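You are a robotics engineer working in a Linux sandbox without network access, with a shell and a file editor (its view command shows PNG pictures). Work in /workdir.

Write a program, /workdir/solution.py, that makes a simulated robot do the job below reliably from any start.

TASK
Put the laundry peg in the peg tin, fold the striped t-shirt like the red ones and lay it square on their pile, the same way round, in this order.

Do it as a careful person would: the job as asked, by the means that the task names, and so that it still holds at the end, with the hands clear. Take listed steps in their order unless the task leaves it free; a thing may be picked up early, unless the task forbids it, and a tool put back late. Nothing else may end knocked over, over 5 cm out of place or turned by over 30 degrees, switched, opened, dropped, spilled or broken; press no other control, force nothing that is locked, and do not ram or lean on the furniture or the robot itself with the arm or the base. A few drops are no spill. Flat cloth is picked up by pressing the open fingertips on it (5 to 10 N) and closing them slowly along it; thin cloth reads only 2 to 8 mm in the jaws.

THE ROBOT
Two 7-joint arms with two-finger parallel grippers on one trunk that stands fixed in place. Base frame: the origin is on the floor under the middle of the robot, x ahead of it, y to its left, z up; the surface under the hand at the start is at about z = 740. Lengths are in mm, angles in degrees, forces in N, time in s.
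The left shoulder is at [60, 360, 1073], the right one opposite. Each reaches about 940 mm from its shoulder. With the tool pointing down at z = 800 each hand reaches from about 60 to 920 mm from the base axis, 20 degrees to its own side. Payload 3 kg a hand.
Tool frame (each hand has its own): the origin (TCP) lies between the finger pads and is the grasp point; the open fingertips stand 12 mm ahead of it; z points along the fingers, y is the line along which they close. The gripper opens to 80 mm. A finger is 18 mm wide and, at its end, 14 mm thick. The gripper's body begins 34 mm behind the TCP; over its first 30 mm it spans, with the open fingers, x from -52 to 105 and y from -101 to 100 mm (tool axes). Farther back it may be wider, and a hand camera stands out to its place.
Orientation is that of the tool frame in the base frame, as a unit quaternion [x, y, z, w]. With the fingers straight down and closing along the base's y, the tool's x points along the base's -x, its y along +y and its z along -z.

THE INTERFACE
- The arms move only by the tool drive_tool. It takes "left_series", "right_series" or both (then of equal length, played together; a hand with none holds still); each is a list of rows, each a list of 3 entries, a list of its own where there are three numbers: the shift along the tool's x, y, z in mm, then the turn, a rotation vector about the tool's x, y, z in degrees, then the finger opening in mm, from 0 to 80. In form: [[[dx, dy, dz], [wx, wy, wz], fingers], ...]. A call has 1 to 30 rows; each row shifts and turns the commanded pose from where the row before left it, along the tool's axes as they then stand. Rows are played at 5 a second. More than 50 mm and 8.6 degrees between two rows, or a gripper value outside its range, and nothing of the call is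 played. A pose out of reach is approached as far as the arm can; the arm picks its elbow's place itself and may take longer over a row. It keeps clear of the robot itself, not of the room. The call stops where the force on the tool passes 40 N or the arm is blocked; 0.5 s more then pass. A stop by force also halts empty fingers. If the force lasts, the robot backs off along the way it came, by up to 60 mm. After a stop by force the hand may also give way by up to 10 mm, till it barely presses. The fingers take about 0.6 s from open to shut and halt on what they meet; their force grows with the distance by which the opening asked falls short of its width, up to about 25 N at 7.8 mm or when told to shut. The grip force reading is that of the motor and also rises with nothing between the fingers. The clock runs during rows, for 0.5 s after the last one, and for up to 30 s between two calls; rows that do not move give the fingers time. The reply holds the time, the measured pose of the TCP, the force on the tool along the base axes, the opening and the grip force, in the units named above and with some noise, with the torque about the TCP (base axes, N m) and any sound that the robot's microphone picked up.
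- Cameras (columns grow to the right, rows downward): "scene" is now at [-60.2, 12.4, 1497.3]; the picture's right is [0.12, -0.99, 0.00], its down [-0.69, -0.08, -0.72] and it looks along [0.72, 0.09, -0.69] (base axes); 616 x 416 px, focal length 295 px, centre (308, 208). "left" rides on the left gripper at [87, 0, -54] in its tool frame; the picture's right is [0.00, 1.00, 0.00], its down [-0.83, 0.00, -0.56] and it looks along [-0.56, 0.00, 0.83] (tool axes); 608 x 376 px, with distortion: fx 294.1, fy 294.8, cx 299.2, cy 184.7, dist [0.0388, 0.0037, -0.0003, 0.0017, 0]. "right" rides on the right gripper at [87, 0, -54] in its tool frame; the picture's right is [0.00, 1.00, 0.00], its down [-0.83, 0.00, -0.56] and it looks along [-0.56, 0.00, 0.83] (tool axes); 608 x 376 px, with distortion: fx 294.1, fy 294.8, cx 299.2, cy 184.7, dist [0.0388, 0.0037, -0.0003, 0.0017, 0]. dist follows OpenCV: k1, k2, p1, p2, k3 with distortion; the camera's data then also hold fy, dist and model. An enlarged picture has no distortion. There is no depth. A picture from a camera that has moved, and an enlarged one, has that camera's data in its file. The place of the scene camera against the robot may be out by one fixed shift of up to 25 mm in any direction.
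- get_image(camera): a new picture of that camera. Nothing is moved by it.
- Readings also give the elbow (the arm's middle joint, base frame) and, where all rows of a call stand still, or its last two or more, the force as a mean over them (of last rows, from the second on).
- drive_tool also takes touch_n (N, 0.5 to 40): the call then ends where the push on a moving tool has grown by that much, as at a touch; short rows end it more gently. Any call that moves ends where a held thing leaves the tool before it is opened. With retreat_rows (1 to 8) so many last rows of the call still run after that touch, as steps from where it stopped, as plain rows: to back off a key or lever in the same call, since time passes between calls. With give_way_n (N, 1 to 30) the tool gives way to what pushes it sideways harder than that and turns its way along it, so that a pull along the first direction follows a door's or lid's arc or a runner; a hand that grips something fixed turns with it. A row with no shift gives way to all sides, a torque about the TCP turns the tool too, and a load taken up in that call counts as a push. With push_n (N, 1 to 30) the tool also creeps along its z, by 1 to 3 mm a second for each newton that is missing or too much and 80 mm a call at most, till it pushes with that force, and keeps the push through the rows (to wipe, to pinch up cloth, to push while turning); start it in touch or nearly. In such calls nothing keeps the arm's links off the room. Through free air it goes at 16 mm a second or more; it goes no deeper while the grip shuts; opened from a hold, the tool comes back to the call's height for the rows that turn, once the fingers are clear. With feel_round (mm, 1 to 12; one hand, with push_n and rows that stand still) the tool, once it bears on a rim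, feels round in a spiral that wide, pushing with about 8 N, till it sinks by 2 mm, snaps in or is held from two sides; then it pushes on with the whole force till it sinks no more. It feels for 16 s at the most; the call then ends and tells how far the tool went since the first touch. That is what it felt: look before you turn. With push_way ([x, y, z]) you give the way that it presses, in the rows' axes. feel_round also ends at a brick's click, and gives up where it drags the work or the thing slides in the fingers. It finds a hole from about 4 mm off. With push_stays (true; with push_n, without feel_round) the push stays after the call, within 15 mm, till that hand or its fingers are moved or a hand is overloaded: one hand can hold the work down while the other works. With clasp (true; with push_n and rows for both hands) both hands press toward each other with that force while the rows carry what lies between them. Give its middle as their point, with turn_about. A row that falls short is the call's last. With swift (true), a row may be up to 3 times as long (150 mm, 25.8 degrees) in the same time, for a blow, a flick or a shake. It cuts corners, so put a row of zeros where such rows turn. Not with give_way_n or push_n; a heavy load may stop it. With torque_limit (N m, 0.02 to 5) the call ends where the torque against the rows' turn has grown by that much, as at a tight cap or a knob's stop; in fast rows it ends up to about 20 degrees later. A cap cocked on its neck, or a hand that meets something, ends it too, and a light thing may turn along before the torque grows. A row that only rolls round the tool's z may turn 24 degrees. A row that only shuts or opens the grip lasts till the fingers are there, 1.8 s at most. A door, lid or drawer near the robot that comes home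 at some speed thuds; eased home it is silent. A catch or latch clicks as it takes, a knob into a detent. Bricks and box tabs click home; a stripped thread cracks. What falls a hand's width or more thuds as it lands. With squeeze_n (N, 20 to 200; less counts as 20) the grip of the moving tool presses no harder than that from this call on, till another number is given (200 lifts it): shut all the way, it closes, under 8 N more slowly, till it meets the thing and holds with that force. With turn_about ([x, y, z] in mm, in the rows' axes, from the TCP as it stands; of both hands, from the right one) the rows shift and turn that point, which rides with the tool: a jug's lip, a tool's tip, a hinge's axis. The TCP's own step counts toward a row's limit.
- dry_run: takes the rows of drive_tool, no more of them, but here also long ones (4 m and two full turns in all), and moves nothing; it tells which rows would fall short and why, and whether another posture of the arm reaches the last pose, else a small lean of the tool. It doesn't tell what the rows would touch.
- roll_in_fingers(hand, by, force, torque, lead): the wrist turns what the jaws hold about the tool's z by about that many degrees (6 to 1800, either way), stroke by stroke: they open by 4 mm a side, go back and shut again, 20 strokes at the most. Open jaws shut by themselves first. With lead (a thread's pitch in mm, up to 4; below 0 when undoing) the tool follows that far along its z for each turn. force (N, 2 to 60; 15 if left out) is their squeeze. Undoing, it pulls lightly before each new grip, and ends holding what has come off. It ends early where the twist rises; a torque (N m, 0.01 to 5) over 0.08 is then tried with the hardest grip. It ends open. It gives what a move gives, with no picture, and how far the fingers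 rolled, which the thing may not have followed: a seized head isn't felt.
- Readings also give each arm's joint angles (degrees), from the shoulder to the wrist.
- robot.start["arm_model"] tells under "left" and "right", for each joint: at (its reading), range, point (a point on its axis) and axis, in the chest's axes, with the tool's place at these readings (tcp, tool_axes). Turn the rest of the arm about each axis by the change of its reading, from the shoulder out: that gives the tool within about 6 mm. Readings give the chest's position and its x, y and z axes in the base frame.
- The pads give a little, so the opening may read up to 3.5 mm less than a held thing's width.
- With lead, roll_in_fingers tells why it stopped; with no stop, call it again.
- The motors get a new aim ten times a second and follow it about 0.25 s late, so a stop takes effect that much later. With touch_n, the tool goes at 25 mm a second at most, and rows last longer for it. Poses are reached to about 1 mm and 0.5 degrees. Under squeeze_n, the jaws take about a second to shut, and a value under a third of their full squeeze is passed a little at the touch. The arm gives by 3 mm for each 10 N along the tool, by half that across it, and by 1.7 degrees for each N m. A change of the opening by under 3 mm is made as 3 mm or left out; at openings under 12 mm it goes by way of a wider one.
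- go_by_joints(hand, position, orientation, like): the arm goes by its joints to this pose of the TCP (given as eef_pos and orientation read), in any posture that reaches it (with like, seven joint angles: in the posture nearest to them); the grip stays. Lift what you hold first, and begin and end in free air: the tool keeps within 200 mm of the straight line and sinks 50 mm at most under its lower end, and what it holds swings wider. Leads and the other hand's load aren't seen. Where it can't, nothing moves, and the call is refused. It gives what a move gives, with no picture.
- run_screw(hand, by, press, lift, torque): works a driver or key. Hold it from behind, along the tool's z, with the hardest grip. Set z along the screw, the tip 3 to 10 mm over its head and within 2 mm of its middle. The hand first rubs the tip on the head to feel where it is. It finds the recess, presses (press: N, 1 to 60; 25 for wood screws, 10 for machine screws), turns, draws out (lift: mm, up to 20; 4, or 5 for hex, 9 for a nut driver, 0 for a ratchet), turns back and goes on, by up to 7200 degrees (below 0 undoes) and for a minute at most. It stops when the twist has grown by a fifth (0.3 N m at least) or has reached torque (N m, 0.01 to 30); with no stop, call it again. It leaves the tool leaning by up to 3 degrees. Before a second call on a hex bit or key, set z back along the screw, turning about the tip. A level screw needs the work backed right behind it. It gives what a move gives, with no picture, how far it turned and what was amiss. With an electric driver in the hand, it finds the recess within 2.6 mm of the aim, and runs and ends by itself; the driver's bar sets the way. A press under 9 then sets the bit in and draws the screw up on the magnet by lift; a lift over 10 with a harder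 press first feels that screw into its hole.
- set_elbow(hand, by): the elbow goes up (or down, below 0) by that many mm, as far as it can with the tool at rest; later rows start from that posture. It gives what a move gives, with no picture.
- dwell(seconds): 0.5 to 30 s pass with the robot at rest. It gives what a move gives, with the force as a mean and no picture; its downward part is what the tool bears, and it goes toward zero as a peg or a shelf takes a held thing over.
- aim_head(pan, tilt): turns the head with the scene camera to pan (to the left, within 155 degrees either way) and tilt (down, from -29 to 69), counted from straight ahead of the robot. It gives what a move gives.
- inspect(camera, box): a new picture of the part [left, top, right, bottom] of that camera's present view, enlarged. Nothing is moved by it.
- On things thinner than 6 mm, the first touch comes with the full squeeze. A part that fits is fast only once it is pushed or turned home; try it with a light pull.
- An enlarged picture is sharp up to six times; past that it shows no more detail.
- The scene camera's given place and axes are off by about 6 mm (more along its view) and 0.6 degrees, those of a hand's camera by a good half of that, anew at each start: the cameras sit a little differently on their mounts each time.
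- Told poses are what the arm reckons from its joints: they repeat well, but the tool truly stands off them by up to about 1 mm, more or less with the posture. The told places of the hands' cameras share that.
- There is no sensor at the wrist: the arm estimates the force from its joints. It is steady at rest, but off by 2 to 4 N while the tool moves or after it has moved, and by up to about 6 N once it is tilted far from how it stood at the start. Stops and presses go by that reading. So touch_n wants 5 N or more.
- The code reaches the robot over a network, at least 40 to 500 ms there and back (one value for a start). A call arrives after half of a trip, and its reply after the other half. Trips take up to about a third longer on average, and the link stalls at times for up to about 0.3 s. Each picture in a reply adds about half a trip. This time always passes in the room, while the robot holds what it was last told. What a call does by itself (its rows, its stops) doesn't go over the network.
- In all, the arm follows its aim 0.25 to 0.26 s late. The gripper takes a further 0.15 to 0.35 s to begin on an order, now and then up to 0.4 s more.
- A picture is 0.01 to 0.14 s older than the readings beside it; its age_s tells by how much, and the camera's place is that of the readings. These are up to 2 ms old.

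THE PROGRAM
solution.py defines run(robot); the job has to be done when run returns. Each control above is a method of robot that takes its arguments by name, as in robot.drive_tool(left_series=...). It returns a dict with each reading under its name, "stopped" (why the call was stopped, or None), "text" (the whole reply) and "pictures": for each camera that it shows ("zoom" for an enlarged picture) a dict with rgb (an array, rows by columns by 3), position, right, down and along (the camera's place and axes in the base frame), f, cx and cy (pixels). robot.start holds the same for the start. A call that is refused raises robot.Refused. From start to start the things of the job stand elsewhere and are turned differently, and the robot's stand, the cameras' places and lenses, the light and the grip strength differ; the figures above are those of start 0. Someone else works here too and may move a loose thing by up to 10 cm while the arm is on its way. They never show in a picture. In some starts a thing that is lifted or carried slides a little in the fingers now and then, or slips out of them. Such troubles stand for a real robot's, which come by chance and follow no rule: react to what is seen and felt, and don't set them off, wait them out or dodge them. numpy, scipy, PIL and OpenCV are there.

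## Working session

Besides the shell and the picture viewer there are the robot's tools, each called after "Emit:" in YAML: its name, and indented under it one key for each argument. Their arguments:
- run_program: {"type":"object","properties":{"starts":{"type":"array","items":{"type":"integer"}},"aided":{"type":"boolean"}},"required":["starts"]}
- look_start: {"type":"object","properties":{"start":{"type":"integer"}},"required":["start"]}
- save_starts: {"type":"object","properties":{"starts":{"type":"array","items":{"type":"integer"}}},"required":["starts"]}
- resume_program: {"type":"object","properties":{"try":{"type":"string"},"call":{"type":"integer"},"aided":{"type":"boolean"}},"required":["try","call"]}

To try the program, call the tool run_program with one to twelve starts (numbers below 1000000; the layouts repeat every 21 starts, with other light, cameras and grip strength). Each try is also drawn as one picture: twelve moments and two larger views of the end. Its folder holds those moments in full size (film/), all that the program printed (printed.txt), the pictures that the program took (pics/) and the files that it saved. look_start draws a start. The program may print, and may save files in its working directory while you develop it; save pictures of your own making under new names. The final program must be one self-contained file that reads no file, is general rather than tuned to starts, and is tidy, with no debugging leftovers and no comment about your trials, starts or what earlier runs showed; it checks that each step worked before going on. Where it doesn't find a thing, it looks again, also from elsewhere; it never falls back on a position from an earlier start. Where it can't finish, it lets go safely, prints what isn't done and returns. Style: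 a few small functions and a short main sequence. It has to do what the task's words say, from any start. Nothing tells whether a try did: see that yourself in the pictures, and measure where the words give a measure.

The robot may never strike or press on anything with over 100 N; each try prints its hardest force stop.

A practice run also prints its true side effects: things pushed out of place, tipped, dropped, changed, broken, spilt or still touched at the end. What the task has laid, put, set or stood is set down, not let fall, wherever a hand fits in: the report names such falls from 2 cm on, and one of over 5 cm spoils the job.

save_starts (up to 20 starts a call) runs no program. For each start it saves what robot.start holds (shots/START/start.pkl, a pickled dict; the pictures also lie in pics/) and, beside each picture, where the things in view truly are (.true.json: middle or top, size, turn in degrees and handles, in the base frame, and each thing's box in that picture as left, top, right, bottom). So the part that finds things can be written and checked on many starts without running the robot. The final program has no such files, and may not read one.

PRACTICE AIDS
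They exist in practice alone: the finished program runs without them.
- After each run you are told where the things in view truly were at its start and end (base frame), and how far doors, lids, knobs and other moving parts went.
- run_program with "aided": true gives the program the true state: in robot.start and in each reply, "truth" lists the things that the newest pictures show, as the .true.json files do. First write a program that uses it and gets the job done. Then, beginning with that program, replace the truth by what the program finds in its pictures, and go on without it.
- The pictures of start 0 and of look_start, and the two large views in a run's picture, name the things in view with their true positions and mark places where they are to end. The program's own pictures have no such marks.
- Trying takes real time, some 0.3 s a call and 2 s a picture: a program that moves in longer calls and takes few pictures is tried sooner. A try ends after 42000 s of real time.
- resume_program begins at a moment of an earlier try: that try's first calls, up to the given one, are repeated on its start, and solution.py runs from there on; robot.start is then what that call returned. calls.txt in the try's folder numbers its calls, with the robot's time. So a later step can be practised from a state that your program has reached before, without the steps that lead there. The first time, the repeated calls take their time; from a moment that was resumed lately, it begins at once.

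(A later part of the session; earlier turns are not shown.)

```bash
cd /workdir; cat dev/x.py dev/names.py dev/wrap.py dev/fake.py dev/story.py dev/lays.py dev/mont.py dev/short.py; ls runs; diff src_F/c_move.py src/c_move.py; diff src_F/b_see.py src/b_see.py
```

```text
import os
LIMIT = 340
ATTEMPTS = 3
_N = int(os.getcwd().split('start')[-1].split('_')[0]) if 'start' in os.getcwd() else 0
OFFSET = [0.0, -45.0, 0.0][_N % 3]
def snap(arms, corners, name):
    cv2.imwrite(f"v{_S['n']:02d}z_{name}{_S['calls']}.png", arms.scene(corners)['rgb'][..., ::-1])
def peek(arms, hand):
    p = arms.now(hand).place
    snap(arms, [p + [0, y, z] for y in (-220, 220) for z in (-340, 40)], 'peek')
_fold_side = fold_side
def fold_side(arms, lie, grips, side, edges):
    if side != lie.far: snap(arms, [np.append(lie.place([u, v]), TABLE) for u in (-250, 250) for v in (-30, 470)], 'laid')
    _fold_side(arms, lie, grips, side, edges)
_fold_in_half = fold_in_half
def fold_in_half(*a):
    global LIMIT
    LIMIT = 390
    return _fold_in_half(*a)
RESHUT = _N % 4 != 0

TRACE_STEPS = '''put_peg_in_tin seek_peg pick_peg set_peg_down peg_in_tin bring_peg_to_tin move_shirt_off pinch_corner take_far_corner hang_taut regrip lay_across fold_side pinch_far_side fold_sides fold_in_half find_pile lay_on_pile let_go lift_folded lay_folded find_laid pinch_right_end draw_corner'''
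TRACE_VALUES = '''find_peg find_box find_edge fit_far_half outline_of next_grip sleeve_hand near_fold overhang stray_corner'''


# ================= development logging =================
import os, time, pickle, functools, traceback
_LOG = open('log.txt', 'w'); _T0 = time.time(); _S = {'n': 0, 'calls': 0, 't': 0.0, 'truth': None, 'depth': 0}
START = int(os.getcwd().split('start')[-1].split('_')[0]) if 'start' in os.getcwd() else 0
class TimeUp(BaseException): pass
def _f(x):
    if isinstance(x, (Arms, Table, View)): return '.'
    if isinstance(x, Hang): return f'Hang(span {x.span:.0f} mis {x.misfit:.2f} {x.ends.round().astype(int).tolist()} depth {x.depth:.0f} front {x.front})'
    if isinstance(x, Lie): return f'Lie({_f(x.origin)},{x.angle:.1f})'
    if isinstance(x, Aim): return f'Aim({_f(x.place)})'
    if isinstance(x, np.ndarray): return str(np.round(x.astype(float), 1).tolist()) if x.size < 9 else '[..]'
    if isinstance(x, (float, np.floating)): return f'{x:.2f}'
    if isinstance(x, (tuple, list)): return '(' + ','.join(map(_f, x)) + ')'
    if isinstance(x, dict): return '{' + ','.join(f'{k[0]}:{_f(v)}' for k, v in x.items()) + '}'
    return str(x)
def log(*a): print('  ' * _S['depth'] + ' '.join(map(_f, a)), file=_LOG, flush=True)
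_call = Arms.call
def _logged_call(self, control, **kw):
    if _S['t'] > globals().get('LIMIT', 1e9): raise TimeUp()
    r = _call(self, control, **kw); _S['calls'] += 1; _S['t'] = r.get('time_s', _S['t'])
    if control in ('get_image', 'inspect'):
        _S['truth'] = r.get('truth'); _S['pic'] = next(iter(r['pictures'].values()))
        for t in r.get('truth') or []:
            if t['name'].startswith('striped'): log('  truth', t['centre'], t.get('own_corners'), 'neck', t.get('neck'), 'open', t.get('lies_open'), 'top', t.get('top_z'), {k + ' ': v for k, v in t.items() if k not in ('name', 'centre', 'own_corners', 'neck', 'lies_open', 'top_z', 'box')})
    else:
        hs = [h for h in SIDE if h + '_series' in kw]
        log(f"#{_S['calls']} t{r['time_s']} r{time.time() - _T0:.0f}", *[k for k in kw if 'series' not in k], *[f"{h[0].upper()}{np.round(r[h + '_eef_pos']).astype(int).tolist()} F{np.round(r[h + '_contact_force']).astype(int).tolist()} w{r[h + '_width']} g{r[h + '_grasp_force']:.0f} q{np.round(r[h + '_joint angles']).astype(int).tolist()}".replace(', ', ',') for h in hs], r['stopped'] or '')
    return r
Arms.call = _logged_call
_vinit = View.__init__
def _logged_view(self, picture, *a, **k):
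    _S['n'] += 1; self.n = _S['n']; name = f"v{_S['n']:02d}_{_S.get('where', '')}"; self.name = name
    pickle.dump((picture, a, k, _S['truth']), open(name + '.pkl', 'wb')); log('  view', name)
    _vinit(self, picture, *a, **k)
    cv2.imwrite(name + '.png', self.rgb[::-1, ::-1, ::-1])
View.__init__ = _logged_view
def _traced(name, where=True):
    fn = globals()[name]
    @functools.wraps(fn)
    def g(*a, **k):
        old = _S.get('where', '')
        if where: log('>', name, *a); _S['where'] = name; _S['depth'] += 1
        try: r = fn(*a, **k)
        except Trouble as e: log('! ', name, e); raise
        finally:
            if where: _S['depth'] -= 1; _S['where'] = old
        if r is not None: log('<', name, r)
        return r
    globals()[name] = g
for _n in TRACE_STEPS.split():
    if _n in globals(): _traced(_n)
for _n in TRACE_VALUES.split():
    if _n in globals(): _traced(_n, False)
_run = run
def run(robot):
    try: (globals().get('dev_run') or _run)(robot)
    except TimeUp: log('TIME UP'); print('TIME UP')
    except Exception: log(traceback.format_exc()); print(traceback.format_exc()[-600:])
    print('sim time', _S['t'])
"""Kinematic stand-in with painted pictures: catches plain bugs, checks reach and clearance."""
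import pickle,sys,json,os,numpy as np,cv2,inspect
from scipy.spatial.transform import Rotation as Rot
N=int(sys.argv[1])
os.makedirs(f'/tmp/f_start{N}',exist_ok=True); os.chdir(f'/tmp/f_start{N}')
G={'__name__':'s'}; exec(compile(open('/workdir/solution.py').read(),'/workdir/solution.py','exec'),G)
Lie,OUT,way=G['Lie'],G['OUTLINE'],G['way']
def inside(P,poly):
    poly=np.array(poly,float); m=np.zeros(P.shape[:-1],bool)
    for a,b in zip(poly,np.roll(poly,1,0)):
        m^=((a[1]>P[...,1])!=(b[1]>P[...,1]))&(P[...,0]<(b[0]-a[0])*(P[...,1]-a[1])/(b[1]-a[1]+1e-9)+a[0])
    return m
def rect(l,w): return [(-w/2,-l/2),(w/2,-l/2),(w/2,l/2),(-w/2,l/2)]
class Fake:
    class Refused(Exception): pass
    def __init__(s,n):
        s.start=pickle.load(open(f'/workdir/shots/{n}/start.pkl','rb'))
        T=json.load(open(f'/workdir/shots/{n}/pics/000_scene.true.json'))['things']
        s.st=dict(s.start); s.cams=dict(s.start['pictures']); s.count={}
        g=lambda k,d: np.array(([t['centre'][:2] for t in T if t['name'].startswith(k)] or [d])[0],float)
        s.heap=g('striped',0); s.tin=g('peg tin',(740,150)); s.pile=g('folded',(780,s.tin[1]-730)); s.peg=g('laundry',0); s.edge=s.tin[0]-226
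        s.pegheld=None; s.worst={}; s.front=n not in (0,6,13,19)
    def where(s): return [f.function for f in inspect.stack(0)]
    def drive_tool(s,**kw):
        W=[w for w in s.where() if w in G['TRACE_STEPS'].split()]; w=W[0] if W else '-'
        for h in('left','right'):
            rows=kw.get(h+'_series')
            if not rows: continue
            assert len(rows)<=30; n=len(rows)
            p=np.array(s.st[h+'_eef_pos']);R=Rot.from_quat(s.st[h+'_orientation'])
            if 'touch_n' in kw and w=='hang_taut':
                want=510 if s.count.get('hang_taut',0)==0 else 350; yc=s.yc0; p[1]=yc+G['SIDE'][h]*want/2; rows=[]; g=0
            elif w=='hang_taut': s.yc0=(s.st['left_eef_pos'][1]+s.st['right_eef_pos'][1])/2 if h=='left' else s.yc0
            for d,r,g in rows:
                k=3 if kw.get('swift') else 1
                assert np.linalg.norm(d)<=50*k and np.linalg.norm(r)<=8.6*k and 0<=g<=80,(d,r,g)
                p=p+R.apply(d);R=R*Rot.from_rotvec(r,degrees=True)
                low=min((p+R.apply([x,y,-34]))[2] for x in(-52,105) for y in(-100,100))
                a=s.worst.setdefault(w,[0,9999]); a[0]=max(a[0],G['stretch'](h,G['Aim'](p,R))); a[1]=min(a[1],low)
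            if 'push_n' in kw: p[2]=757
            if 'pick_peg' in W and g==0: s.pegheld=h
            if s.pegheld==h: s.peg=p[:2].copy()
            if s.pegheld==h and g>0: s.pegheld=None
            s.st[h+'_eef_pos']=p.round(1).tolist();s.st[h+'_orientation']=R.as_quat().tolist();s.st[h+'_width']=max(g,3);s.st[h+'_grasp_force']=25*(g==0)
        if w=='hang_taut' and 'touch_n' not in kw: s.yc0=(s.st['left_eef_pos'][1]+s.st['right_eef_pos'][1])/2
        s.st['time_s']=round(s.st['time_s']+n*0.2+0.7,1); s.st['pictures']={}
        return dict(s.st)
    def paint(s,c):
        H,Wd=c['rgb'].shape[:2]; u,v=np.meshgrid((np.arange(Wd)-c['cx'])/c['f'],(np.arange(H)-c['cy'])/c['f'])
        d=u[...,None]*c['right']+v[...,None]*c['down']+np.array(c['along']); o=np.array(c['position'])
        at=lambda z:(o+d*((z-o[2])/np.minimum(d[...,2:],-1e-3)))[...,:2]
        im=np.zeros((H,Wd,3),np.uint8); im[:]=(110,75,60); P=at(740)
        im[(P[...,0]>s.edge)&(P[...,0]<1300)&(P[...,1]<s.tin[1]+290)&(P[...,1]>s.tin[1]-1100)]=(170,148,70)
        im[inside(Lie(s.tin,0).own(at(773)),rect(125,85))]=(30,70,110)
        O=Lie(s.pile,15).own(at(776)); im[inside(O,rect(229,189))]=(150,70,66); im[(np.abs(np.hypot(O[...,0],O[...,1]-110)-55)<5)&(O[...,1]<108)]=(110,50,46)
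        if not s.pegheld: im[inside(Lie(s.peg,20).own(at(752)),rect(80,14))]=(200,172,118)
        W=s.where(); w=[x for x in W if x in G['TRACE_STEPS'].split()]; w=w[0] if w else '-'; k=s.count[w]=s.count.get(w,0)+1
        def cloth(Q,poly,heart=False,yoke=325):
            m=inside(Q,poly); im[m]=(170,170,165); im[m&(Q[...,1]%24<9)&(Q[...,1]<yoke)]=(80,84,100)
            if heart: im[np.hypot(Q[...,0]-50,Q[...,1]-280)<13]=(190,80,75)
        L,R=(np.array(s.st[h+'_eef_pos']) for h in('left','right')); yc=s.tin[1]-330; c_=1 if yc>0 else -1; P=at(745)
        flat=lambda x:Lie((s.edge+x,yc-220*c_),90*c_+3)
        sl='left' if c_>0 else 'right'
        def origami(S,span,ends,heart):
            h=G['Hang'].__new__(G['Hang']); h.span=span
            for side in (1,-1):
                Q=h.own(np.array(ends,float),S.reshape(-1,2),side).reshape(S.shape); Q[S[...,1]<0]=9999; cloth(Q,OUT,heart)
        diag=[(-140,390),(140,20)][::c_]; sideh=[(170,350),(137,18)][::c_]
        if w=='take_far_corner':
            A=L if s.st['left_width']<10 else R; sg=np.sign(A[1]-yc); l=420
            cloth(Lie(A[:2],-90*sg).own(P),[(0,0),(70,l-70),(0,l),(-70,l-70)],yoke=999)
        elif w=='hang_taut':
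            X=o+d*((L[0]-o[0])/d[...,:1]); s.Ly=L[1]
            origami(np.stack([L[1]-X[...,1],L[2]-X[...,2]],-1),L[1]-R[1],diag if k==1 else sideh,k>2)
        elif w=='regrip': A=L if s.st['left_width']<10 else R; origami(np.stack([s.Ly-12-P[...,1],A[0]+40-P[...,0]],-1),485,diag,False)
        elif w=='find_laid': cloth(Lie(s.pile-320*way(15),15).own(at(796)),[(-92,205),(20,205),(110,300),(92,435),(-92,435)] if k==1 else [(-92,205),(92,205),(92,435),(-92,435)],True)
        elif w=='find_pile': pass
        elif w in('fold_sides','lay_on_pile','fold_in_half') and 'look_at_pile' not in W:
            g=G['LAID']; Q=Lie(g.origin+[4,3],g.angle+2).own(P); Q[Q[...,0]*g.far<-96]=9999
            if w!='fold_sides': Q[np.abs(Q[...,0])>96]=9999
            if w=='lay_on_pile': Q[(Q[...,1]<205) if c_>0 else (Q[...,1]>225)]=9999
            cloth(Q,OUT,yoke=999)
        elif w=='lay_on_pile': cloth(Lie(s.pile-320*way(15),15).own(at(796)),[(-92,205),(92,205),(92,435),(-92,435)],True)
        else: Q=Lie(s.heap,40).own(at(760)); cloth(Q,[110*way(a) for a in range(0,360,40)])
        return dict(c,rgb=cv2.GaussianBlur(im,(0,0),0.7))
    def get_image(s,camera):
        c=dict(s.cams[camera])
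        if camera!='scene':
            R=Rot.from_quat(s.st[camera+'_orientation']); c['dist']=[0]*5
            c.update(position=s.st[camera+'_eef_pos']+R.apply([87,0,-54]),right=R.apply([0,1,0]),down=R.apply([-.829,0,-.559]),along=R.apply([-.559,0,.829]))
        s.st['time_s']+=0.3
        return dict(pictures={camera:s.paint(c) if camera!='scene' else c})
    def inspect(s,camera,box):
        c=dict(s.cams[camera]); assert box[2]>box[0] and box[3]>box[1]
        return dict(pictures={'zoom':s.paint(c)})
    def __getattr__(s,k): return lambda **kw: dict(s.st)
_fs=G['fold_side']
def fs(arms,lie,*a): G['LAID']=lie; return _fs(arms,lie,*a)
G['fold_side']=fs
F=Fake(N); G['run'](F)
print({k:(round(a),round(b)) for k,(a,b) in F.worst.items() if a>712 or b<752})
import sys,re
for path in sys.argv[1:]:
    print('=====',path)
    t='0'; started=False; v=''; w=''
    for line in open(path+'/log.txt'):
        s=line.strip()
        m=re.match(r'#(\d+) t([\d.]+)',s)
        if m: t=f'#{m[1]}/{float(m[2]):.0f}'; w=' '.join(a+'/'+b for a,b in re.findall(r' w([\d.]+) g(\d+)',s))
        if s.startswith('view'): v=s.split()[1][:3]
        if s.startswith('> pinch_corner'): started=True
        if not started: continue
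        s=re.sub(r'\.00','',s).replace(', ',',')
        if s.startswith('< hang_taut'): print(' ',t,v,s[17:-1].replace('front False','b').replace('front True','F').replace('span ','').replace('mis ','').replace('depth ','d'),w)
        elif s.startswith('> regrip'): print(' ',t,'regrip keep',s.split(')')[-1].split('[')[0])
        elif s.startswith('> lay_across'): print(' ',t,'LAY',s.split()[-1])
        elif re.match('> (take_far|fold_in_half|lay_on_pile|draw_corner|let_go)',s): print(' ',t,s[2:].replace('. ','')[:30])
        elif re.match('< (fit_far_half|near_fold|outline_of|pinch_corner|overhang|stray)',s): print(' ',t,v,s[2:])
        elif s.startswith('< pinch_far_side'): print(' ',t,'pinched',w)
        elif s.startswith('!') and 'fold_sides' not in s: print(' ',t,'!!!!',s[3:70],w)
import sys,re,glob,os,cv2,numpy as np
sys.path.insert(0,'dev'); from mont import mont
files,labels=[],[]
for d in sys.argv[3:]:
    hang=''
    for line in open(d+'/log.txt'):
        s=line.strip()
        m=re.match(r'< hang_taut Hang\(span (\d+) mis [\d.]+ (\[\[.*\]\]) depth \d+ front (\w)',s)
        if m: hang=f"{m[1]} {m[2].replace(' ','')} {m[3]}"
        if s.startswith('view') and 'fold_sides' in s:
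            im=cv2.imread(f'{d}/{s.split()[1]}.png'); h,w=im.shape[:2]
            files.append(im[20:250,50:350]); labels.append(d.split('start')[-1]+s.split()[1][:3]+' '+hang)
a,b=map(int,sys.argv[2].split(':'))
print(len(files))
ims=[]
for f,l in list(zip(files,labels))[a:b]:
    f=cv2.resize(f,None,fx=1.2,fy=1.2,interpolation=cv2.INTER_CUBIC); cv2.putText(f,l,(3,14),0,0.45,(255,255,255),1); ims.append(f)
while len(ims)%5: ims.append(ims[0]*0)
cv2.imwrite('pics/'+sys.argv[1]+'.png',np.vstack([np.hstack(ims[i:i+5]) for i in range(0,len(ims),5)]))
import sys,cv2,numpy as np,os
def mont(files,out,cols=3,w=616,h=416,labels=None):
    ims=[]
    for i,f in enumerate(files):
        im=cv2.imread(f) if isinstance(f,str) else f.copy()
        s=min(w/im.shape[1],h/im.shape[0]); im=cv2.resize(im,None,fx=s,fy=s,interpolation=cv2.INTER_CUBIC if s>1 else cv2.INTER_AREA)
        c=np.zeros((h,w,3),np.uint8); c[:im.shape[0],:im.shape[1]]=im[:h,:w]
        lab=labels[i] if labels else (os.path.basename(f)[:-4] if isinstance(f,str) else '')
        cv2.putText(c,lab,(5,18),0,0.55,(0,0,255),2); ims.append(c)
    while len(ims)%cols: ims.append(np.zeros((h,w,3),np.uint8))
    cv2.imwrite(out,np.vstack([np.hstack(ims[i:i+cols]) for i in range(0,len(ims),cols)]))
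if __name__=='__main__':
    mont(sys.argv[4:],'/workdir/pics/'+sys.argv[1]+'.png',int(sys.argv[2]),int(sys.argv[3]),int(int(sys.argv[3])*0.675))
import sys,re
for line in open(sys.argv[1]):
    s=line.rstrip()
    if len(sys.argv)<3: s=re.sub(r' q\[.*?\]','',s)
    s=re.sub(r'\.00','',s); s=re.sub(r'stopped in row (\d+) \((\w+) hand\): (the \w+ \w+ \w+ \w+ \w+).*',r'STOP\1 \2 \3',s)
    s=re.sub(r' r\d+ ',' ',s); s=s.replace(', ',',').replace('swift','sw')
    s=re.sub(r'^ +',lambda m:' '*(len(m.group())//2),s)
    print(s[:230])
003_start6
004_start0
005_start12
005_start16
005_start18
005_start5
005_start6
005_start8
006_start0
006_start1
006_start10
006_start11
006_start13
006_start14
006_start16
006_start2
006_start3
006_start4
006_start7
006_start9
008_start0
008_start1
008_start13
008_start15
008_start3
009_start0
009_start1
009_start15
009_start2
009_start3
010_start0
010_start1
010_start10
010_start13
010_start15
010_start2
010_start3
010_start4
010_start5
010_start7
010_start8
010_start9
011_start0
012_start0
012_start1
012_start10
012_start11
012_start2
012_start3
012_start5
012_start6
012_start7
012_start8
013_start0
013_start2
013_start7
014_start0
014_start1
014_start10
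014_start15
014_start2
014_start3
014_start4
014_start5
014_start6
014_start7
014_start8
014_start9
015_start0
015_start1
015_start10
015_start13
015_start16
015_start2
015_start3
015_start4
015_start5
015_start6
015_start7
015_start9
016_start16
016_start3
016_start5
017_start0
017_start1
017_start10
017_start11
017_start15
017_start17
017_start2
017_start3
017_start4
017_start6
017_start7
017_start9
018_start0
018_start1
018_start10
018_start11
018_start14
018_start15
018_start17
018_start20
018_start3
018_start5
018_start8
018_start9
019_start21
019_start22
019_start23
019_start24
019_start25
019_start28
019_start30
019_start31
019_start32
019_start34
019_start36
019_start37
020_start0
020_start1
020_start10
020_start14
020_start15
020_start16
020_start17
020_start2
020_start20
020_start3
020_start8
020_start9
78a79,81
> RESHUT = True
> 
> 
95a99,101
>     def squeeze(self, hand):
>         return self.readings[hand + '_grasp_force']
> 
97c103
<         return self.opening[hand] == 0 and self.width(hand) > 0.9
---
>         return self.opening[hand] == 0 and self.width(hand) > 0.9 and self.squeeze(hand) > 1.2
150a157,159
>         weak = [hand for hand in aims if self.squeeze(hand) < 13]
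>         if weak and RESHUT:
>             self.carry({hand: [raised(self.now(hand), 2, opening) for opening in (12, 12, 0)] for hand in weak}, rest=2)
```

```bash
cd /workdir; ls -t pics | head -40; grep -l "carry_to_pile" runs/*/log.txt; grep -l "lift_folded" runs/*/log.txt; grep -l "> fold_in_half" runs/*/log.txt; ls runs/019_start21 | head -50
```

```text
m1.png
m.png
a.png
m2.png
taut.png
tail1.png
diaglaid.png
diag.png
m0.png
runs/019_start30/log.txt
runs/010_start0/log.txt
runs/019_start30/log.txt
runs/019_start36/log.txt
calls.txt
film
film.png
log.txt
pics
printed.txt
solution.py
v01_.pkl
v01_.png
v02_.pkl
v02_.png
v03_seek_peg.pkl
v03_seek_peg.png
v04_pick_peg.pkl
v04_pick_peg.png
v05_pick_peg.pkl
v05_pick_peg.png
v06_bring_peg_to_tin.pkl
v06_bring_peg_to_tin.png
v07_bring_peg_to_tin.pkl
v07_bring_peg_to_tin.png
v08_peg_in_tin.pkl
v08_peg_in_tin.png
v09_pinch_corner.pkl
v09_pinch_corner.png
v10_take_far_corner.pkl
v10_take_far_corner.png
v11_hang_taut.pkl
v11_hang_taut.png
v12_regrip.pkl
v12_regrip.png
v13_hang_taut.pkl
v13_hang_taut.png
v14_regrip.pkl
v14_regrip.png
v15_hang_taut.pkl
v15_hang_taut.png
v15z_laid60.png
v16_fold_sides.pkl
v16_fold_sides.png
v17_hang_taut.pkl
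v17_hang_taut.png
v17z_laid72.png
v18_fold_sides.pkl
v18_fold_sides.png
v19_take_far_corner.pkl
v19_take_far_corner.png
v20_hang_taut.pkl
v20_hang_taut.png
v21_take_far_corner.pkl
```

```bash
cd /workdir; for k in carry_to_pile lift_folded fold_in_half lay_on_pile pinch_right_end; do echo $k: $(grep -l "$k" runs/*/log.txt); done; python3 dev/story.py runs/019_start30 runs/019_start36 runs/010_start0; cat dev/e9.py
```

```text
carry_to_pile:
lift_folded: runs/019_start30/log.txt
fold_in_half: runs/010_start0/log.txt runs/019_start30/log.txt runs/019_start36/log.txt
lay_on_pile: runs/009_start0/log.txt runs/010_start0/log.txt runs/019_start30/log.txt
pinch_right_end: runs/019_start30/log.txt runs/019_start36/log.txt
===== runs/019_start30
  #42/61 v12 pinch_corner (right,[652.7,19.1])
  #42/61 take_far_corner right
  #50/80 v14 374 0.28 [[223,273],[-141,170]] d250 F 4.8/37 2.5/37
  #50/80 regrip keep  left 
  #57/92 !!!! regrip it slipped out of the fingers 0.0/26
  #58/93 take_far_corner left
  #67/121 v17 470 0.76 [[187,329],[-147,102]] d152 b 4.8/37 3.0/37
  #69/124 take_far_corner right
  #78/154 v19 510 0.61 [[217,346],[-147,101]] d152 b 4.5/7 3.0/37
  #80/156 take_far_corner right
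  #89/185 v21 520 0.28 [[178,366],[-166,8]] d264 b 4.0/13 3.0/37
  #91/188 take_far_corner left
  #100/218 v23 520 0.29 [[178,372],[-166,2]] d278 b 4.0/12 3.5/7
  #100/218 regrip keep  right 
  #109/234 v25 381 0.16 [[178,378],[154,0]] d418 b 2.0/37 3.5/6
  #109/234 LAY False
  #115/247 v26 fit_far_half (Lie([607.2,-185.5],82.9),0.83)
  #115/247 v26 near_fold ([71.7,112.2],3.89)
  #118/252 pinched 2.0/38 3.2/36
  #120/258 v27 368 0.15 [[221,352],[154,0]] d432 F 2.0/37 3.2/37
  #120/258 LAY True
  #126/270 v28 fit_far_half (Lie([630.1,-259.1],86.5),0.85)
  #126/270 v28 near_fold ([100.2,122.1],4.80)
  #129/275 pinched 2.8/38 2.0/37
  #131/281 v29 359 0.14 [[187,365],[160,6]] d446 b 2.8/37 2.0/37
  #131/281 LAY True
  #137/293 v30 fit_far_half (Lie([635.7,-210.9],90.0),1)
  #137/293 v30 near_fold ([96.8,104.9],4.74)
  #140/298 pinched 2.2/21 2.0/36
  #142/303 v31 374 0.20 [[205,365],[160,0]] d446 F 2.0/21 2.0/37
  #142/303 LAY True
  #148/316 v32 fit_far_half (Lie([632.6,-231.0],88.9),0.98)
  #148/316 v32 near_fold ([92.9,106.2],4.31)
  #151/321 pinched 2.0/19 2.0/37
  #153/326 fold_in_half 88.89
  #154/328 v33 outline_of ([633.7,-11.7],422,208,90)
  #161/345 lay_on_pile False
  #162/348 v34 outline_of ([636.1,76.3],242,216,90)
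  #174/374 v36 outline_of ([787.4,-463.8],284.26,203.65,45)
  #174/374 v36 overhang 92.84
  #174/374 v36 stray_corner (80.17,[-85.0,-18.6],[-78.5,-98.5])
  #174/374 draw_corner ([757.9,-487.3],22
  #178/381 !!!! draw_corner it slipped out of the fingers 0.0/29
  #178/381 !!!! lay_on_pile it slipped out of the fingers 0.0/29
  #178/381 let_go .
===== runs/019_start36
  #42/63 v12 pinch_corner (right,[661.0,9.5])
  #42/63 take_far_corner right
  #50/86 v14 503 0.29 [[218,303],[-255,335]] d306 b 4.2/6 1.2/38
  #50/86 regrip keep  right 
  #59/108 v16 390 0.30 [[149,-6],[227,352]] d418 F 1.8/39 1.2/39
  #59/108 LAY False
  #61/112 !!!! lay_across stopped in row 15 (right hand): the held thing left the  1.8/39 0.0/30
  #62/114 take_far_corner left
  #70/140 v18 517 0.28 [[160,0],[-128,388]] d250 b 1.8/39 3.9/7
  #70/140 regrip keep  left 
  #79/158 v20 387 0.20 [[166,6],[156,391]] d404 b 1.8/39 2.1/39
  #79/158 LAY False
  #85/171 v21 fit_far_half (Lie([623.6,134.8],-84.7),0.84)
  #85/171 v21 near_fold ([101.3,119.1],6.14)
  #88/176 !!!! pinch_far_side it slipped out of the fingers 2.1/39 0.0/5
  #89/178 take_far_corner left
  #97/200 v23 521 0.24 [[166,24],[-105,384]] d236 b 2.1/39 3.0/39
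  #97/200 regrip keep  left 
  #106/222 v25 324 0.19 [[166,0],[-166,0]] d432 F 2.1/39 3.3/5
  #106/222 regrip keep  right 
  #115/248 v27 534 0.32 [[167,321],[-166,-6]] d250 b 4.2/9 2.4/39
  #115/248 regrip keep  right 
  #124/270 v29 391 0.21 [[143,384],[143,-6]] d418 b 4.5/8 2.4/39
  #124/270 LAY False
  #130/283 v30 fit_far_half (Lie([608.6,-166.2],84.3),1)
  #130/283 v30 near_fold ([63.6,126.6],10.56)
  #133/289 pinched 2.1/16 2.1/39
  #135/294 v31 375 0.16 [[205,365],[154,0]] d432 F 2.1/16 2.1/39
  #135/294 LAY True
  #141/307 v32 fit_far_half (Lie([613.9,-202.6],87.9),0.78)
  #141/307 v32 near_fold ([79.7,90.6],5.54)
  #144/313 pinched 2.1/39 2.4/39
  #146/318 fold_in_half 87.89
  #147/320 v33 outline_of ([631.1,14.0],419.41,195.64,89.67)
  #152/331 !!!! pinch_right_end it slipped out of the fingers 0.6/39 0.0/30
  #152/331 !!!! fold_in_half it slipped out of the fingers 0.6/39 0.0/30
  #152/331 let_go .
  #159/345 v34 pinch_corner (right,[550.3,207.4])
  #159/345 take_far_corner right
  #167/369 v36 463 0.30 [[166,18],[-107,347]] d250 b 4.5/9 3.6/39
  #169/371 take_far_corner left
===== runs/010_start0
  #28/42 v09 pinch_corner (left,[744.6,190.6])
  #28/42 take_far_corner left
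  #36/65 !!!! hang_taut stopped in row 6 (right hand): the held thing left the to 2.5/20 0.0/20
  #36/65 let_go .
  #45/85 v11 pinch_corner (right,[632.9,72.9])
  #45/85 take_far_corner right
  #53/109 v13 497 0.28 [[148,0],[-162,295]] d250 F 2.0/25 4.0/25
  #53/109 regrip keep  left 
  #62/129 v15 388 0.21 [[166,0],[136,394]] d376 b 2.0/25 2.2/25
  #62/129 LAY right
  #71/151 v16 pinch_corner (right,[545.5,219.5])
  #71/151 take_far_corner right
  #79/178 v18 545 0.26 [[236,344],[-148,30]] d278 b 4.1/5 2.9/25
  #79/178 regrip keep  right 
  #88/198 v20 362 0.17 [[162,350],[154,18]] d404 F 2.3/25 2.9/25
  #88/198 LAY left
  #93/210 v21 near_fold ([74.5,102.7],14.19)
  #96/216 pinched 3.6/14 2.2/25
  #97/220 fold_in_half 88.64
  #98/222 v22 outline_of ([622.2,38.4],421.80,201.01,92.05)
  #105/239 lay_on_pile 92.05
  #108/245 v24 outline_of ([618.6,148.5],204,194,90)
  #117/270 v25 outline_of ([764.2,-345.4],237.36,223.13,19.06)

import os
_N = int(os.getcwd().split('start')[-1].split('_')[0]) if 'start' in os.getcwd() else 0
def both(arms):
    return [(np.round(t['centre'][:2]).astype(int).tolist(), round(wrap(t['yaw'] + 90))) for t in _S['truth'] or [] if t['name'].startswith('folded')]
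def dev_run(robot):
    arms = Arms(robot)
    table = Table(arms); put_peg_in_tin(arms, table); table.middle = table.free_middle()
    home = find_pile(arms, table, table.pile); print('home', np.round(np.hstack(home)), both(arms)); pile = home
    for force, step in ((8, 14), (12, 10), (6, 25)):
        near = Box(np.array([636., min(-220, table.middle - 170)]), *FOLDED, 12)
        try: slide_pile(arms, pile, near, force=force, step=step)
        except Trouble as t: print(str(t)[:60]); rise(arms, ['right'])
        pile = find_pile(arms, table, near); print(force, step, 'near', near.centre, np.round(np.hstack(pile)), both(arms))
        try: push_pile_to(arms, pile, home)
        except Trouble as t: print(str(t)[:60]); rise(arms, ['right'])
        pile = find_pile(arms, table, home); print('   back', np.round(np.hstack(pile)), both(arms))
```

```bash
cd /workdir; ls runs/019_start30/*.png runs/019_start36/*.png runs/010_start0/*.png runs/011_start0/*.png runs/013_start0/*.png| sed 's#runs/##' | tr '\n' ' '
```

```text
010_start0/film.png 010_start0/v01_.png 010_start0/v02_.png 010_start0/v03_seek_peg.png 010_start0/v04_pick_peg.png 010_start0/v05_pick_peg.png 010_start0/v06_bring_peg_to_tin.png 010_start0/v07_bring_peg_to_tin.png 010_start0/v08_peg_in_tin.png 010_start0/v09_.png 010_start0/v10_take_far_corner.png 010_start0/v11_.png 010_start0/v12_take_far_corner.png 010_start0/v13_hang_taut.png 010_start0/v14_regrip.png 010_start0/v15_hang_taut.png 010_start0/v15z_laid64.png 010_start0/v16_fold_sides.png 010_start0/v17_take_far_corner.png 010_start0/v18_hang_taut.png 010_start0/v19_regrip.png 010_start0/v20_hang_taut.png 010_start0/v20z_laid90.png 010_start0/v21_fold_sides.png 010_start0/v22_fold_in_half.png 010_start0/v23_find_pile.png 010_start0/v24_lay_on_pile.png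 010_start0/v24z_peek113.png 010_start0/v25_lay_on_pile.png 011_start0/film.png 013_start0/film.png 013_start0/v01_.png 013_start0/v02_.png 013_start0/v03_find_pile.png 013_start0/v04_find_pile.png 019_start30/film.png 019_start30/v01_.png 019_start30/v02_.png 019_start30/v03_seek_peg.png 019_start30/v04_pick_peg.png 019_start30/v05_pick_peg.png 019_start30/v06_seek_peg.png 019_start30/v07_pick_peg.png 019_start30/v08_pick_peg.png 019_start30/v09_bring_peg_to_tin.png 019_start30/v10_bring_peg_to_tin.png 019_start30/v11_peg_in_tin.png 019_start30/v12_pinch_corner.png 019_start30/v13_take_far_corner.png 019_start30/v14_hang_taut.png 019_start30/v15_regrip.png 019_start30/v16_take_far_corner.png 019_start30/v17_hang_taut.png 019_start30/v18_take_far_corner.png 019_start30/v19_hang_taut.png 019_start30/v20_take_far_corner.png 019_start30/v21_hang_taut.png 019_start30/v22_take_far_corner.png 019_start30/v23_hang_taut.png 019_start30/v24_regrip.png 019_start30/v25_hang_taut.png 019_start30/v25z_laid111.png 019_start30/v26_fold_sides.png 019_start30/v27_hang_taut.png 019_start30/v27z_laid122.png 019_start30/v28_fold_sides.png 019_start30/v29_hang_taut.png 019_start30/v29z_laid133.png 019_start30/v30_fold_sides.png 019_start30/v31_hang_taut.png 019_start30/v31z_laid144.png 019_start30/v32_fold_sides.png 019_start30/v33_fold_in_half.png 019_start30/v34_lay_on_pile.png 019_start30/v35_find_pile.png 019_start30/v35z_peek170.png 019_start30/v36_find_laid.png 019_start30/v37_pinch_corner.png 019_start36/film.png 019_start36/v01_.png 019_start36/v02_.png 019_start36/v03_seek_peg.png 019_start36/v04_pick_peg.png 019_start36/v05_pick_peg.png 019_start36/v06_seek_peg.png 019_start36/v07_pick_peg.png 019_start36/v08_pick_peg.png 019_start36/v09_bring_peg_to_tin.png 019_start36/v10_bring_peg_to_tin.png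 019_start36/v11_peg_in_tin.png 019_start36/v12_pinch_corner.png 019_start36/v13_take_far_corner.png 019_start36/v14_hang_taut.png 019_start36/v15_regrip.png 019_start36/v16_hang_taut.png 019_start36/v17_take_far_corner.png 019_start36/v18_hang_taut.png 019_start36/v19_regrip.png 019_start36/v20_hang_taut.png 019_start36/v20z_laid81.png 019_start36/v21_fold_sides.png 019_start36/v22_take_far_corner.png 019_start36/v23_hang_taut.png 019_start36/v24_regrip.png 019_start36/v25_hang_taut.png 019_start36/v26_regrip.png 019_start36/v27_hang_taut.png 019_start36/v28_regrip.png 019_start36/v29_hang_taut.png 019_start36/v29z_laid126.png 019_start36/v30_fold_sides.png 019_start36/v31_hang_taut.png 019_start36/v31z_laid137.png 019_start36/v32_fold_sides.png 019_start36/v33_fold_in_half.png 019_start36/v34_pinch_corner.png 019_start36/v35_take_far_corner.png 019_start36/v36_hang_taut.png 019_start36/v37_take_far_corner.png 
```

```bash
cd /workdir; python3 dev/mont.py m 4 480 runs/010_start0/v21_fold_sides.png runs/010_start0/v22_fold_in_half.png runs/010_start0/v24_lay_on_pile.png runs/010_start0/v25_lay_on_pile.png runs/019_start30/v32_fold_sides.png runs/019_start30/v33_fold_in_half.png runs/019_start30/v34_lay_on_pile.png runs/019_start30/v35_find_pile.png runs/019_start36/v32_fold_sides.png runs/019_start36/v33_fold_in_half.png runs/019_start36/v34_pinch_corner.png runs/019_start30/v36_find_laid.png
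```

```text
(no output)
```

View /workdir/pics/m.png

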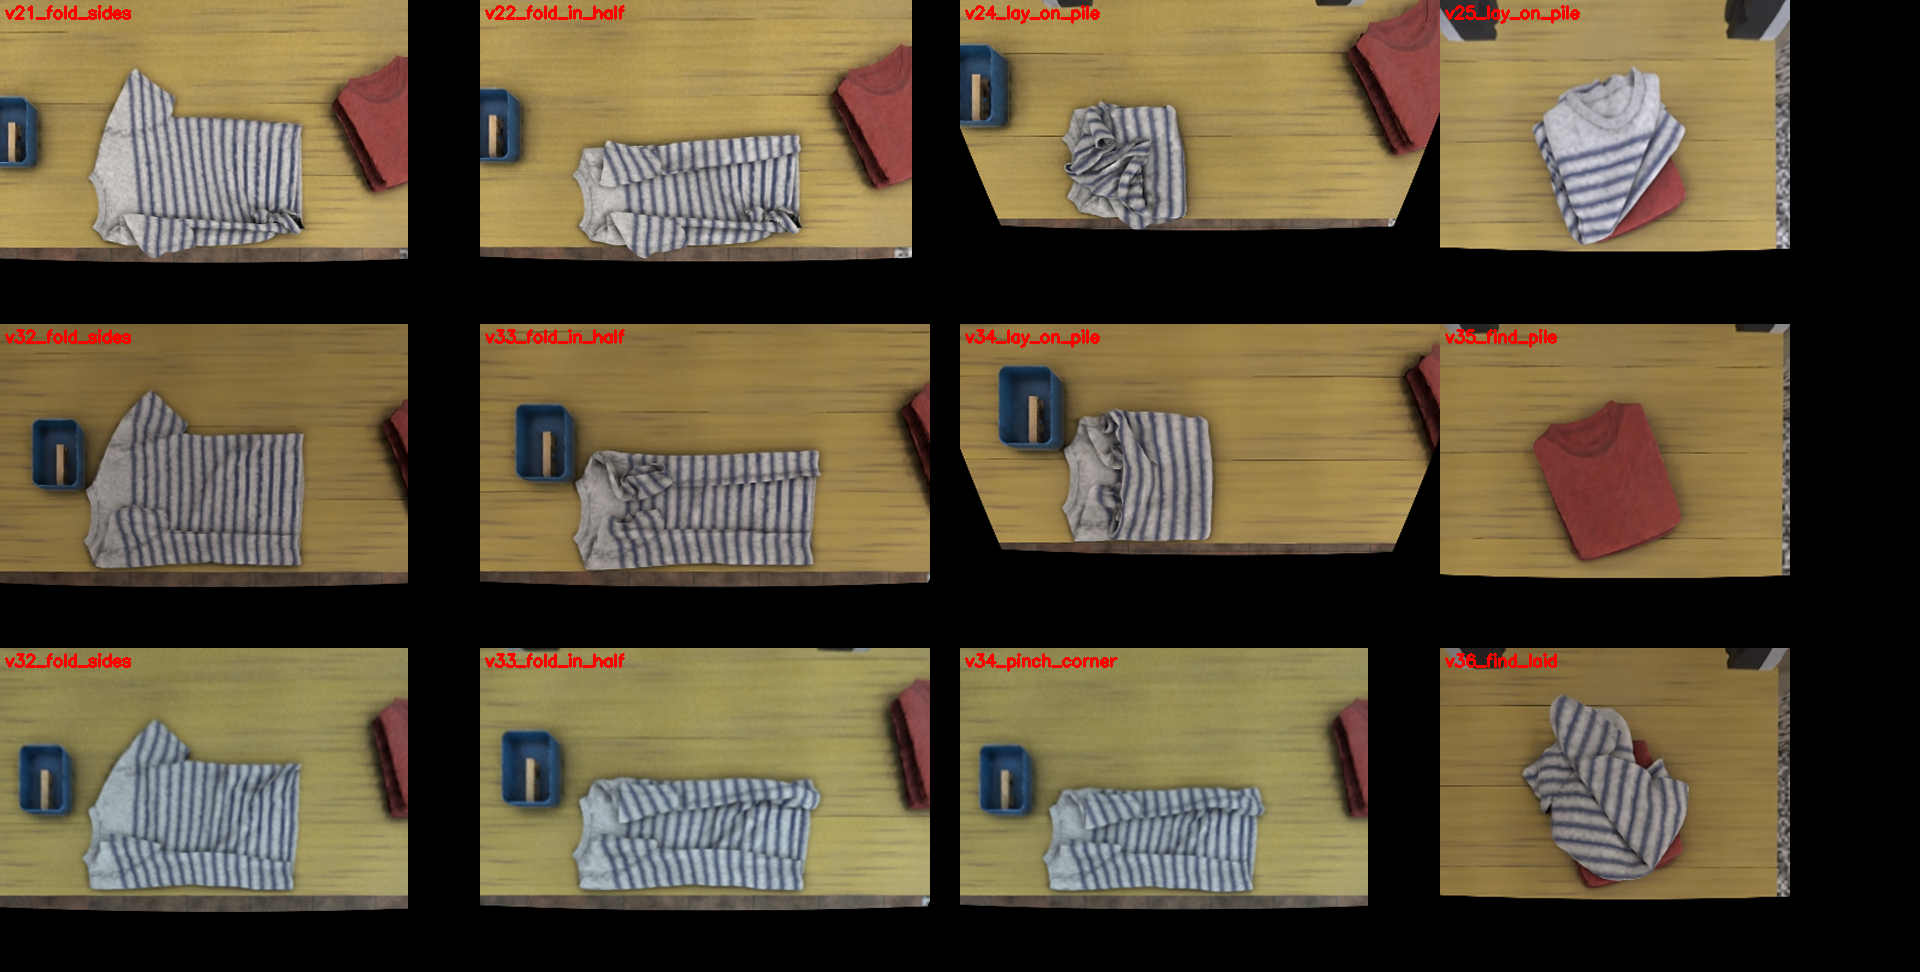

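```bash
cd /workdir; for d in runs/018_start{0,1,3,5,9,10} runs/020_start{2,3,8,17,20}; do echo == $d; cut -c1-200 $d/printed.txt | head -14; done
```

```text
== runs/018_start0
home [ 753. -341.  223.  182.   27.] [([763, -341], 26), ([760, -341], 23)]
8 14 near [ 636. -220.] [ 653. -246.  219.  193.   14.] [([660, -241], 13), ([675, -254], 12)]
   back [ 734. -332.  219.  181.   27.] [([742, -332], 25), ([745, -338], 24)]
12 10 near [ 636. -220.] [ 637. -225.  219.  182.   12.] [([646, -225], 11), ([650, -223], 9)]
stopped in row 3 (right hand): the force on the tool passed 
   back [ 710. -356.  228.  183.   24.] [([716, -356], 22), ([713, -358], 16)]
6 25 near [ 636. -220.] [ 709. -355.  230.  183.   22.] [([716, -356], 22), ([713, -358], 16)]
   back [ 739. -333.  228.  183.   31.] [([751, -330], 30), ([748, -339], 24)]
sim time 115.4
== runs/018_start1
home [ 823. -435.  223.  181.   12.] [([835, -435], 12), ([834, -426], 10)]
8 14 near [ 636. -220.] [ 651. -235.  221.  182.   12.] [([662, -236], 13), ([662, -228], 10)]
   back [ 805. -426.  224.  181.   12.] [([816, -426], 12), ([816, -421], 9)]
12 10 near [ 636. -220.] [ 639. -223.  221.  182.   11.] [([650, -224], 12), ([651, -221], 9)]
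   back [ 790. -446.  202.  180.   -7.] [([790, -446], -8), ([787, -453], -9)]
6 25 near [ 636. -220.] [ 699. -320.  292.  252.  -82.] [([683, -264], 4), ([746, -379], -4)]
stopped in row 3 (right hand): the force on the tool passed 
   back [ 783. -332.  283.  141.   77.] [([746, -379], -4), ([685, -266], 4)]
sim time 143.5
== runs/018_start3
home [ 858. -389.  221.  179.  -28.] [([869, -389], -28), ([868, -380], -31)]
8 14 near [ 636. -220.] [ 660. -217.  229.  180.    1.] [([661, -216], 3), ([693, -221], -4)]
stopped in row 8 (right hand): the force on the tool passed 
Traceback (most recent call last):
  File "solution.py", line 1143, in run
    try: (globals().get('dev_run') or _run)(robot)
         ~~~~~~~~~~~~~~~~~~~~~~~~~~~~~~~~~~^^^^^^^
  File "solution.py", line 1085, in dev_run
    pile = find_pile(arms, table, home); print('   back', np.round(np.hstack(pile)), both(arms))
  File "solution.py", line 1130, in g
    try: r = fn(*a, **k)
             ~~^^^^^^^^^
  File "solution.py", line 940, in find_pile
    raise Trouble('the pile is not in view')
== runs/018_start5
home [ 784. -539.  220.  178.    9.] [([788, -536], 9), ([788, -527], 7)]
8 14 near [ 636.         -241.50009155] [ 663. -277.  235.  203.  -80.] [([651, -252], 13), ([684, -305], 10)]
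stopped in row 5 (right hand): the force on the tool passed 
Traceback (most recent call last):
  File "solution.py", line 1143, in run
    try: (globals().get('dev_run') or _run)(robot)
         ~~~~~~~~~~~~~~~~~~~~~~~~~~~~~~~~~~^^^^^^^
  File "solution.py", line 1085, in dev_run
    pile = find_pile(arms, table, home); print('   back', np.round(np.hstack(pile)), both(arms))
  File "solution.py", line 1130, in g
    try: r = fn(*a, **k)
             ~~^^^^^^^^^
  File "solution.py", line 940, in find_pile
    raise Trouble('the pile is not in view')
== runs/018_start9
home [ 756. -489.  223.  180.   21.] [([759, -486], 21), ([756, -482], 18)]
8 14 near [ 636. -220.] [ 641. -225.  221.  181.   13.] [([643, -223], 13), ([642, -215], 10)]
stopped in row 4 (right hand): the force on the tool passed 
   back [ 702. -506.  220.  176.    8.] [([715, -505], 7), ([711, -503], 4)]
Traceback (most recent call last):
  File "solution.py", line 1143, in run
    try: (globals().get('dev_run') or _run)(robot)
         ~~~~~~~~~~~~~~~~~~~~~~~~~~~~~~~~~~^^^^^^^
  File "solution.py", line 1082, in dev_run
    pile = find_pile(arms, table, near); print(force, step, 'near', near.centre, np.round(np.hstack(pile)), both(arms))
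  File "solution.py", line 1130, in g
    try: r = fn(*a, **k)
             ~~^^^^^^^^^
  File "solution.py", line 940, in find_pile
== runs/018_start10
home [ 837. -391.  226.  183.   -2.] [([842, -395], -2), ([841, -394], -5)]
8 14 near [ 636. -220.] [ 648. -224.  220.  183.   11.] [([650, -226], 11), ([661, -224], 8)]
stopped in row 12 (right hand): the force on the tool passed
Traceback (most recent call last):
  File "solution.py", line 1143, in run
    try: (globals().get('dev_run') or _run)(robot)
         ~~~~~~~~~~~~~~~~~~~~~~~~~~~~~~~~~~^^^^^^^
  File "solution.py", line 1085, in dev_run
    pile = find_pile(arms, table, home); print('   back', np.round(np.hstack(pile)), both(arms))
  File "solution.py", line 1130, in g
    try: r = fn(*a, **k)
             ~~^^^^^^^^^
  File "solution.py", line 940, in find_pile
    raise Trouble('the pile is not in view')
== runs/020_start2
home [ 770. -423.  218.  176.   16.] [([773, -421], 16), ([771, -413], 13)]
16 near [ 637. -244.  214.  177.    8.] [([640, -244], 9), ([641, -237], 7)]

    ~~~~~~~~~^^^^^^^^^^^^^^^^^^^^^^^^^^^^^^^^^^^^^^^^^^^^^^^
  File "solution.py", line 1114, in push_pile
    arms.move({'right': [aim(0, 20)] + [aim(share, 0) for share in np.linspace(0, 1, 4)]}, step=16)
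    ~~~~~~~~~^^^^^^^^^^^^^^^^^^^^^^^^^^^^^^^^^^^^^^^^^^^^^^^^^^^^^^^^^^^^^^^^^^^^^^^^^^^^^^^^^^^^^^
  File "solution.py", line 454, in move
    raise (Slip if 'held thing left' in stopped else Trouble)(stopped)
<run_path>.Trouble: stopped in row 9 (right hand): the force on the tool passed its limit at 40 N (the readings are from after the stop); the commanded pose is now the measured one

sim time 30.1
== runs/020_start3
home [ 857. -390.  221.  179.  -28.] [([869, -389], -28), ([868, -380], -31)]
16 near [ 634. -240.  218.  178.    8.] [([646, -236], 8), ([646, -228], 5)]

    ~~~~~~~~~^^^^^^^^^^^^^^^^^^^^^^^^^^^^^^^^^^^^^^^^^^^^^^^
  File "solution.py", line 1114, in push_pile
    arms.move({'right': [aim(0, 20)] + [aim(share, 0) for share in np.linspace(0, 1, 4)]}, step=16)
    ~~~~~~~~~^^^^^^^^^^^^^^^^^^^^^^^^^^^^^^^^^^^^^^^^^^^^^^^^^^^^^^^^^^^^^^^^^^^^^^^^^^^^^^^^^^^^^^
  File "solution.py", line 454, in move
    raise (Slip if 'held thing left' in stopped else Trouble)(stopped)
<run_path>.Trouble: stopped in row 9 (right hand): the force on the tool passed its limit at 40 N (the readings are from after the stop); the commanded pose is now the measured one

sim time 32.1
== runs/020_start8
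home [ 766. -615.  221.  182.   33.] [([774, -601], 34), ([769, -603], 31)]
16 near [ 642. -246.  221.  180.    9.] [([649, -234], 9), ([649, -226], 6)]
  back 14 [([794, -595], 32), ([793, -598], 30)]
22 near [ 641. -245.  219.  180.    9.] [([648, -234], 9), ([649, -228], 7)]
  back 8 [([790, -596], 32), ([790, -599], 30)]
sim time 61.1
== runs/020_start17
home [ 776. -499.  221.  179.  -28.] [([784, -502], -28), ([782, -493], -31)]
16 near [ 639. -241.  219.  181.    8.] [([648, -241], 9), ([648, -233], 6)]
  back 14 [([769, -508], -25), ([770, -502], -28)]
22 near [ 635. -237.  216.  181.    9.] [([641, -238], 9), ([645, -231], 6)]
  back 8 [([772, -500], -26), ([773, -498], -29)]
sim time 70.5
== runs/020_start20
home [ 718. -489.  225.  181.  -18.] [([725, -481], -20), ([724, -475], -22)]
16 near [ 634. -244.  223.  183.    9.] [([642, -237], 9), ([642, -228], 6)]

    ~~~~~~~~~^^^^^^^^^^^^^^^^^^^^^^^^^^^^^^^^^^^^^^^^^^^^^^^
  File "solution.py", line 1114, in push_pile
    arms.move({'right': [aim(0, 20)] + [aim(share, 0) for share in np.linspace(0, 1, 4)]}, step=16)
    ~~~~~~~~~^^^^^^^^^^^^^^^^^^^^^^^^^^^^^^^^^^^^^^^^^^^^^^^^^^^^^^^^^^^^^^^^^^^^^^^^^^^^^^^^^^^^^^
  File "solution.py", line 454, in move
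    raise (Slip if 'held thing left' in stopped else Trouble)(stopped)
<run_path>.Trouble: stopped in row 8 (right hand): the force on the tool passed its limit at 40 N (the readings are from after the stop); the commanded pose is now the measured one

sim time 31.3
```

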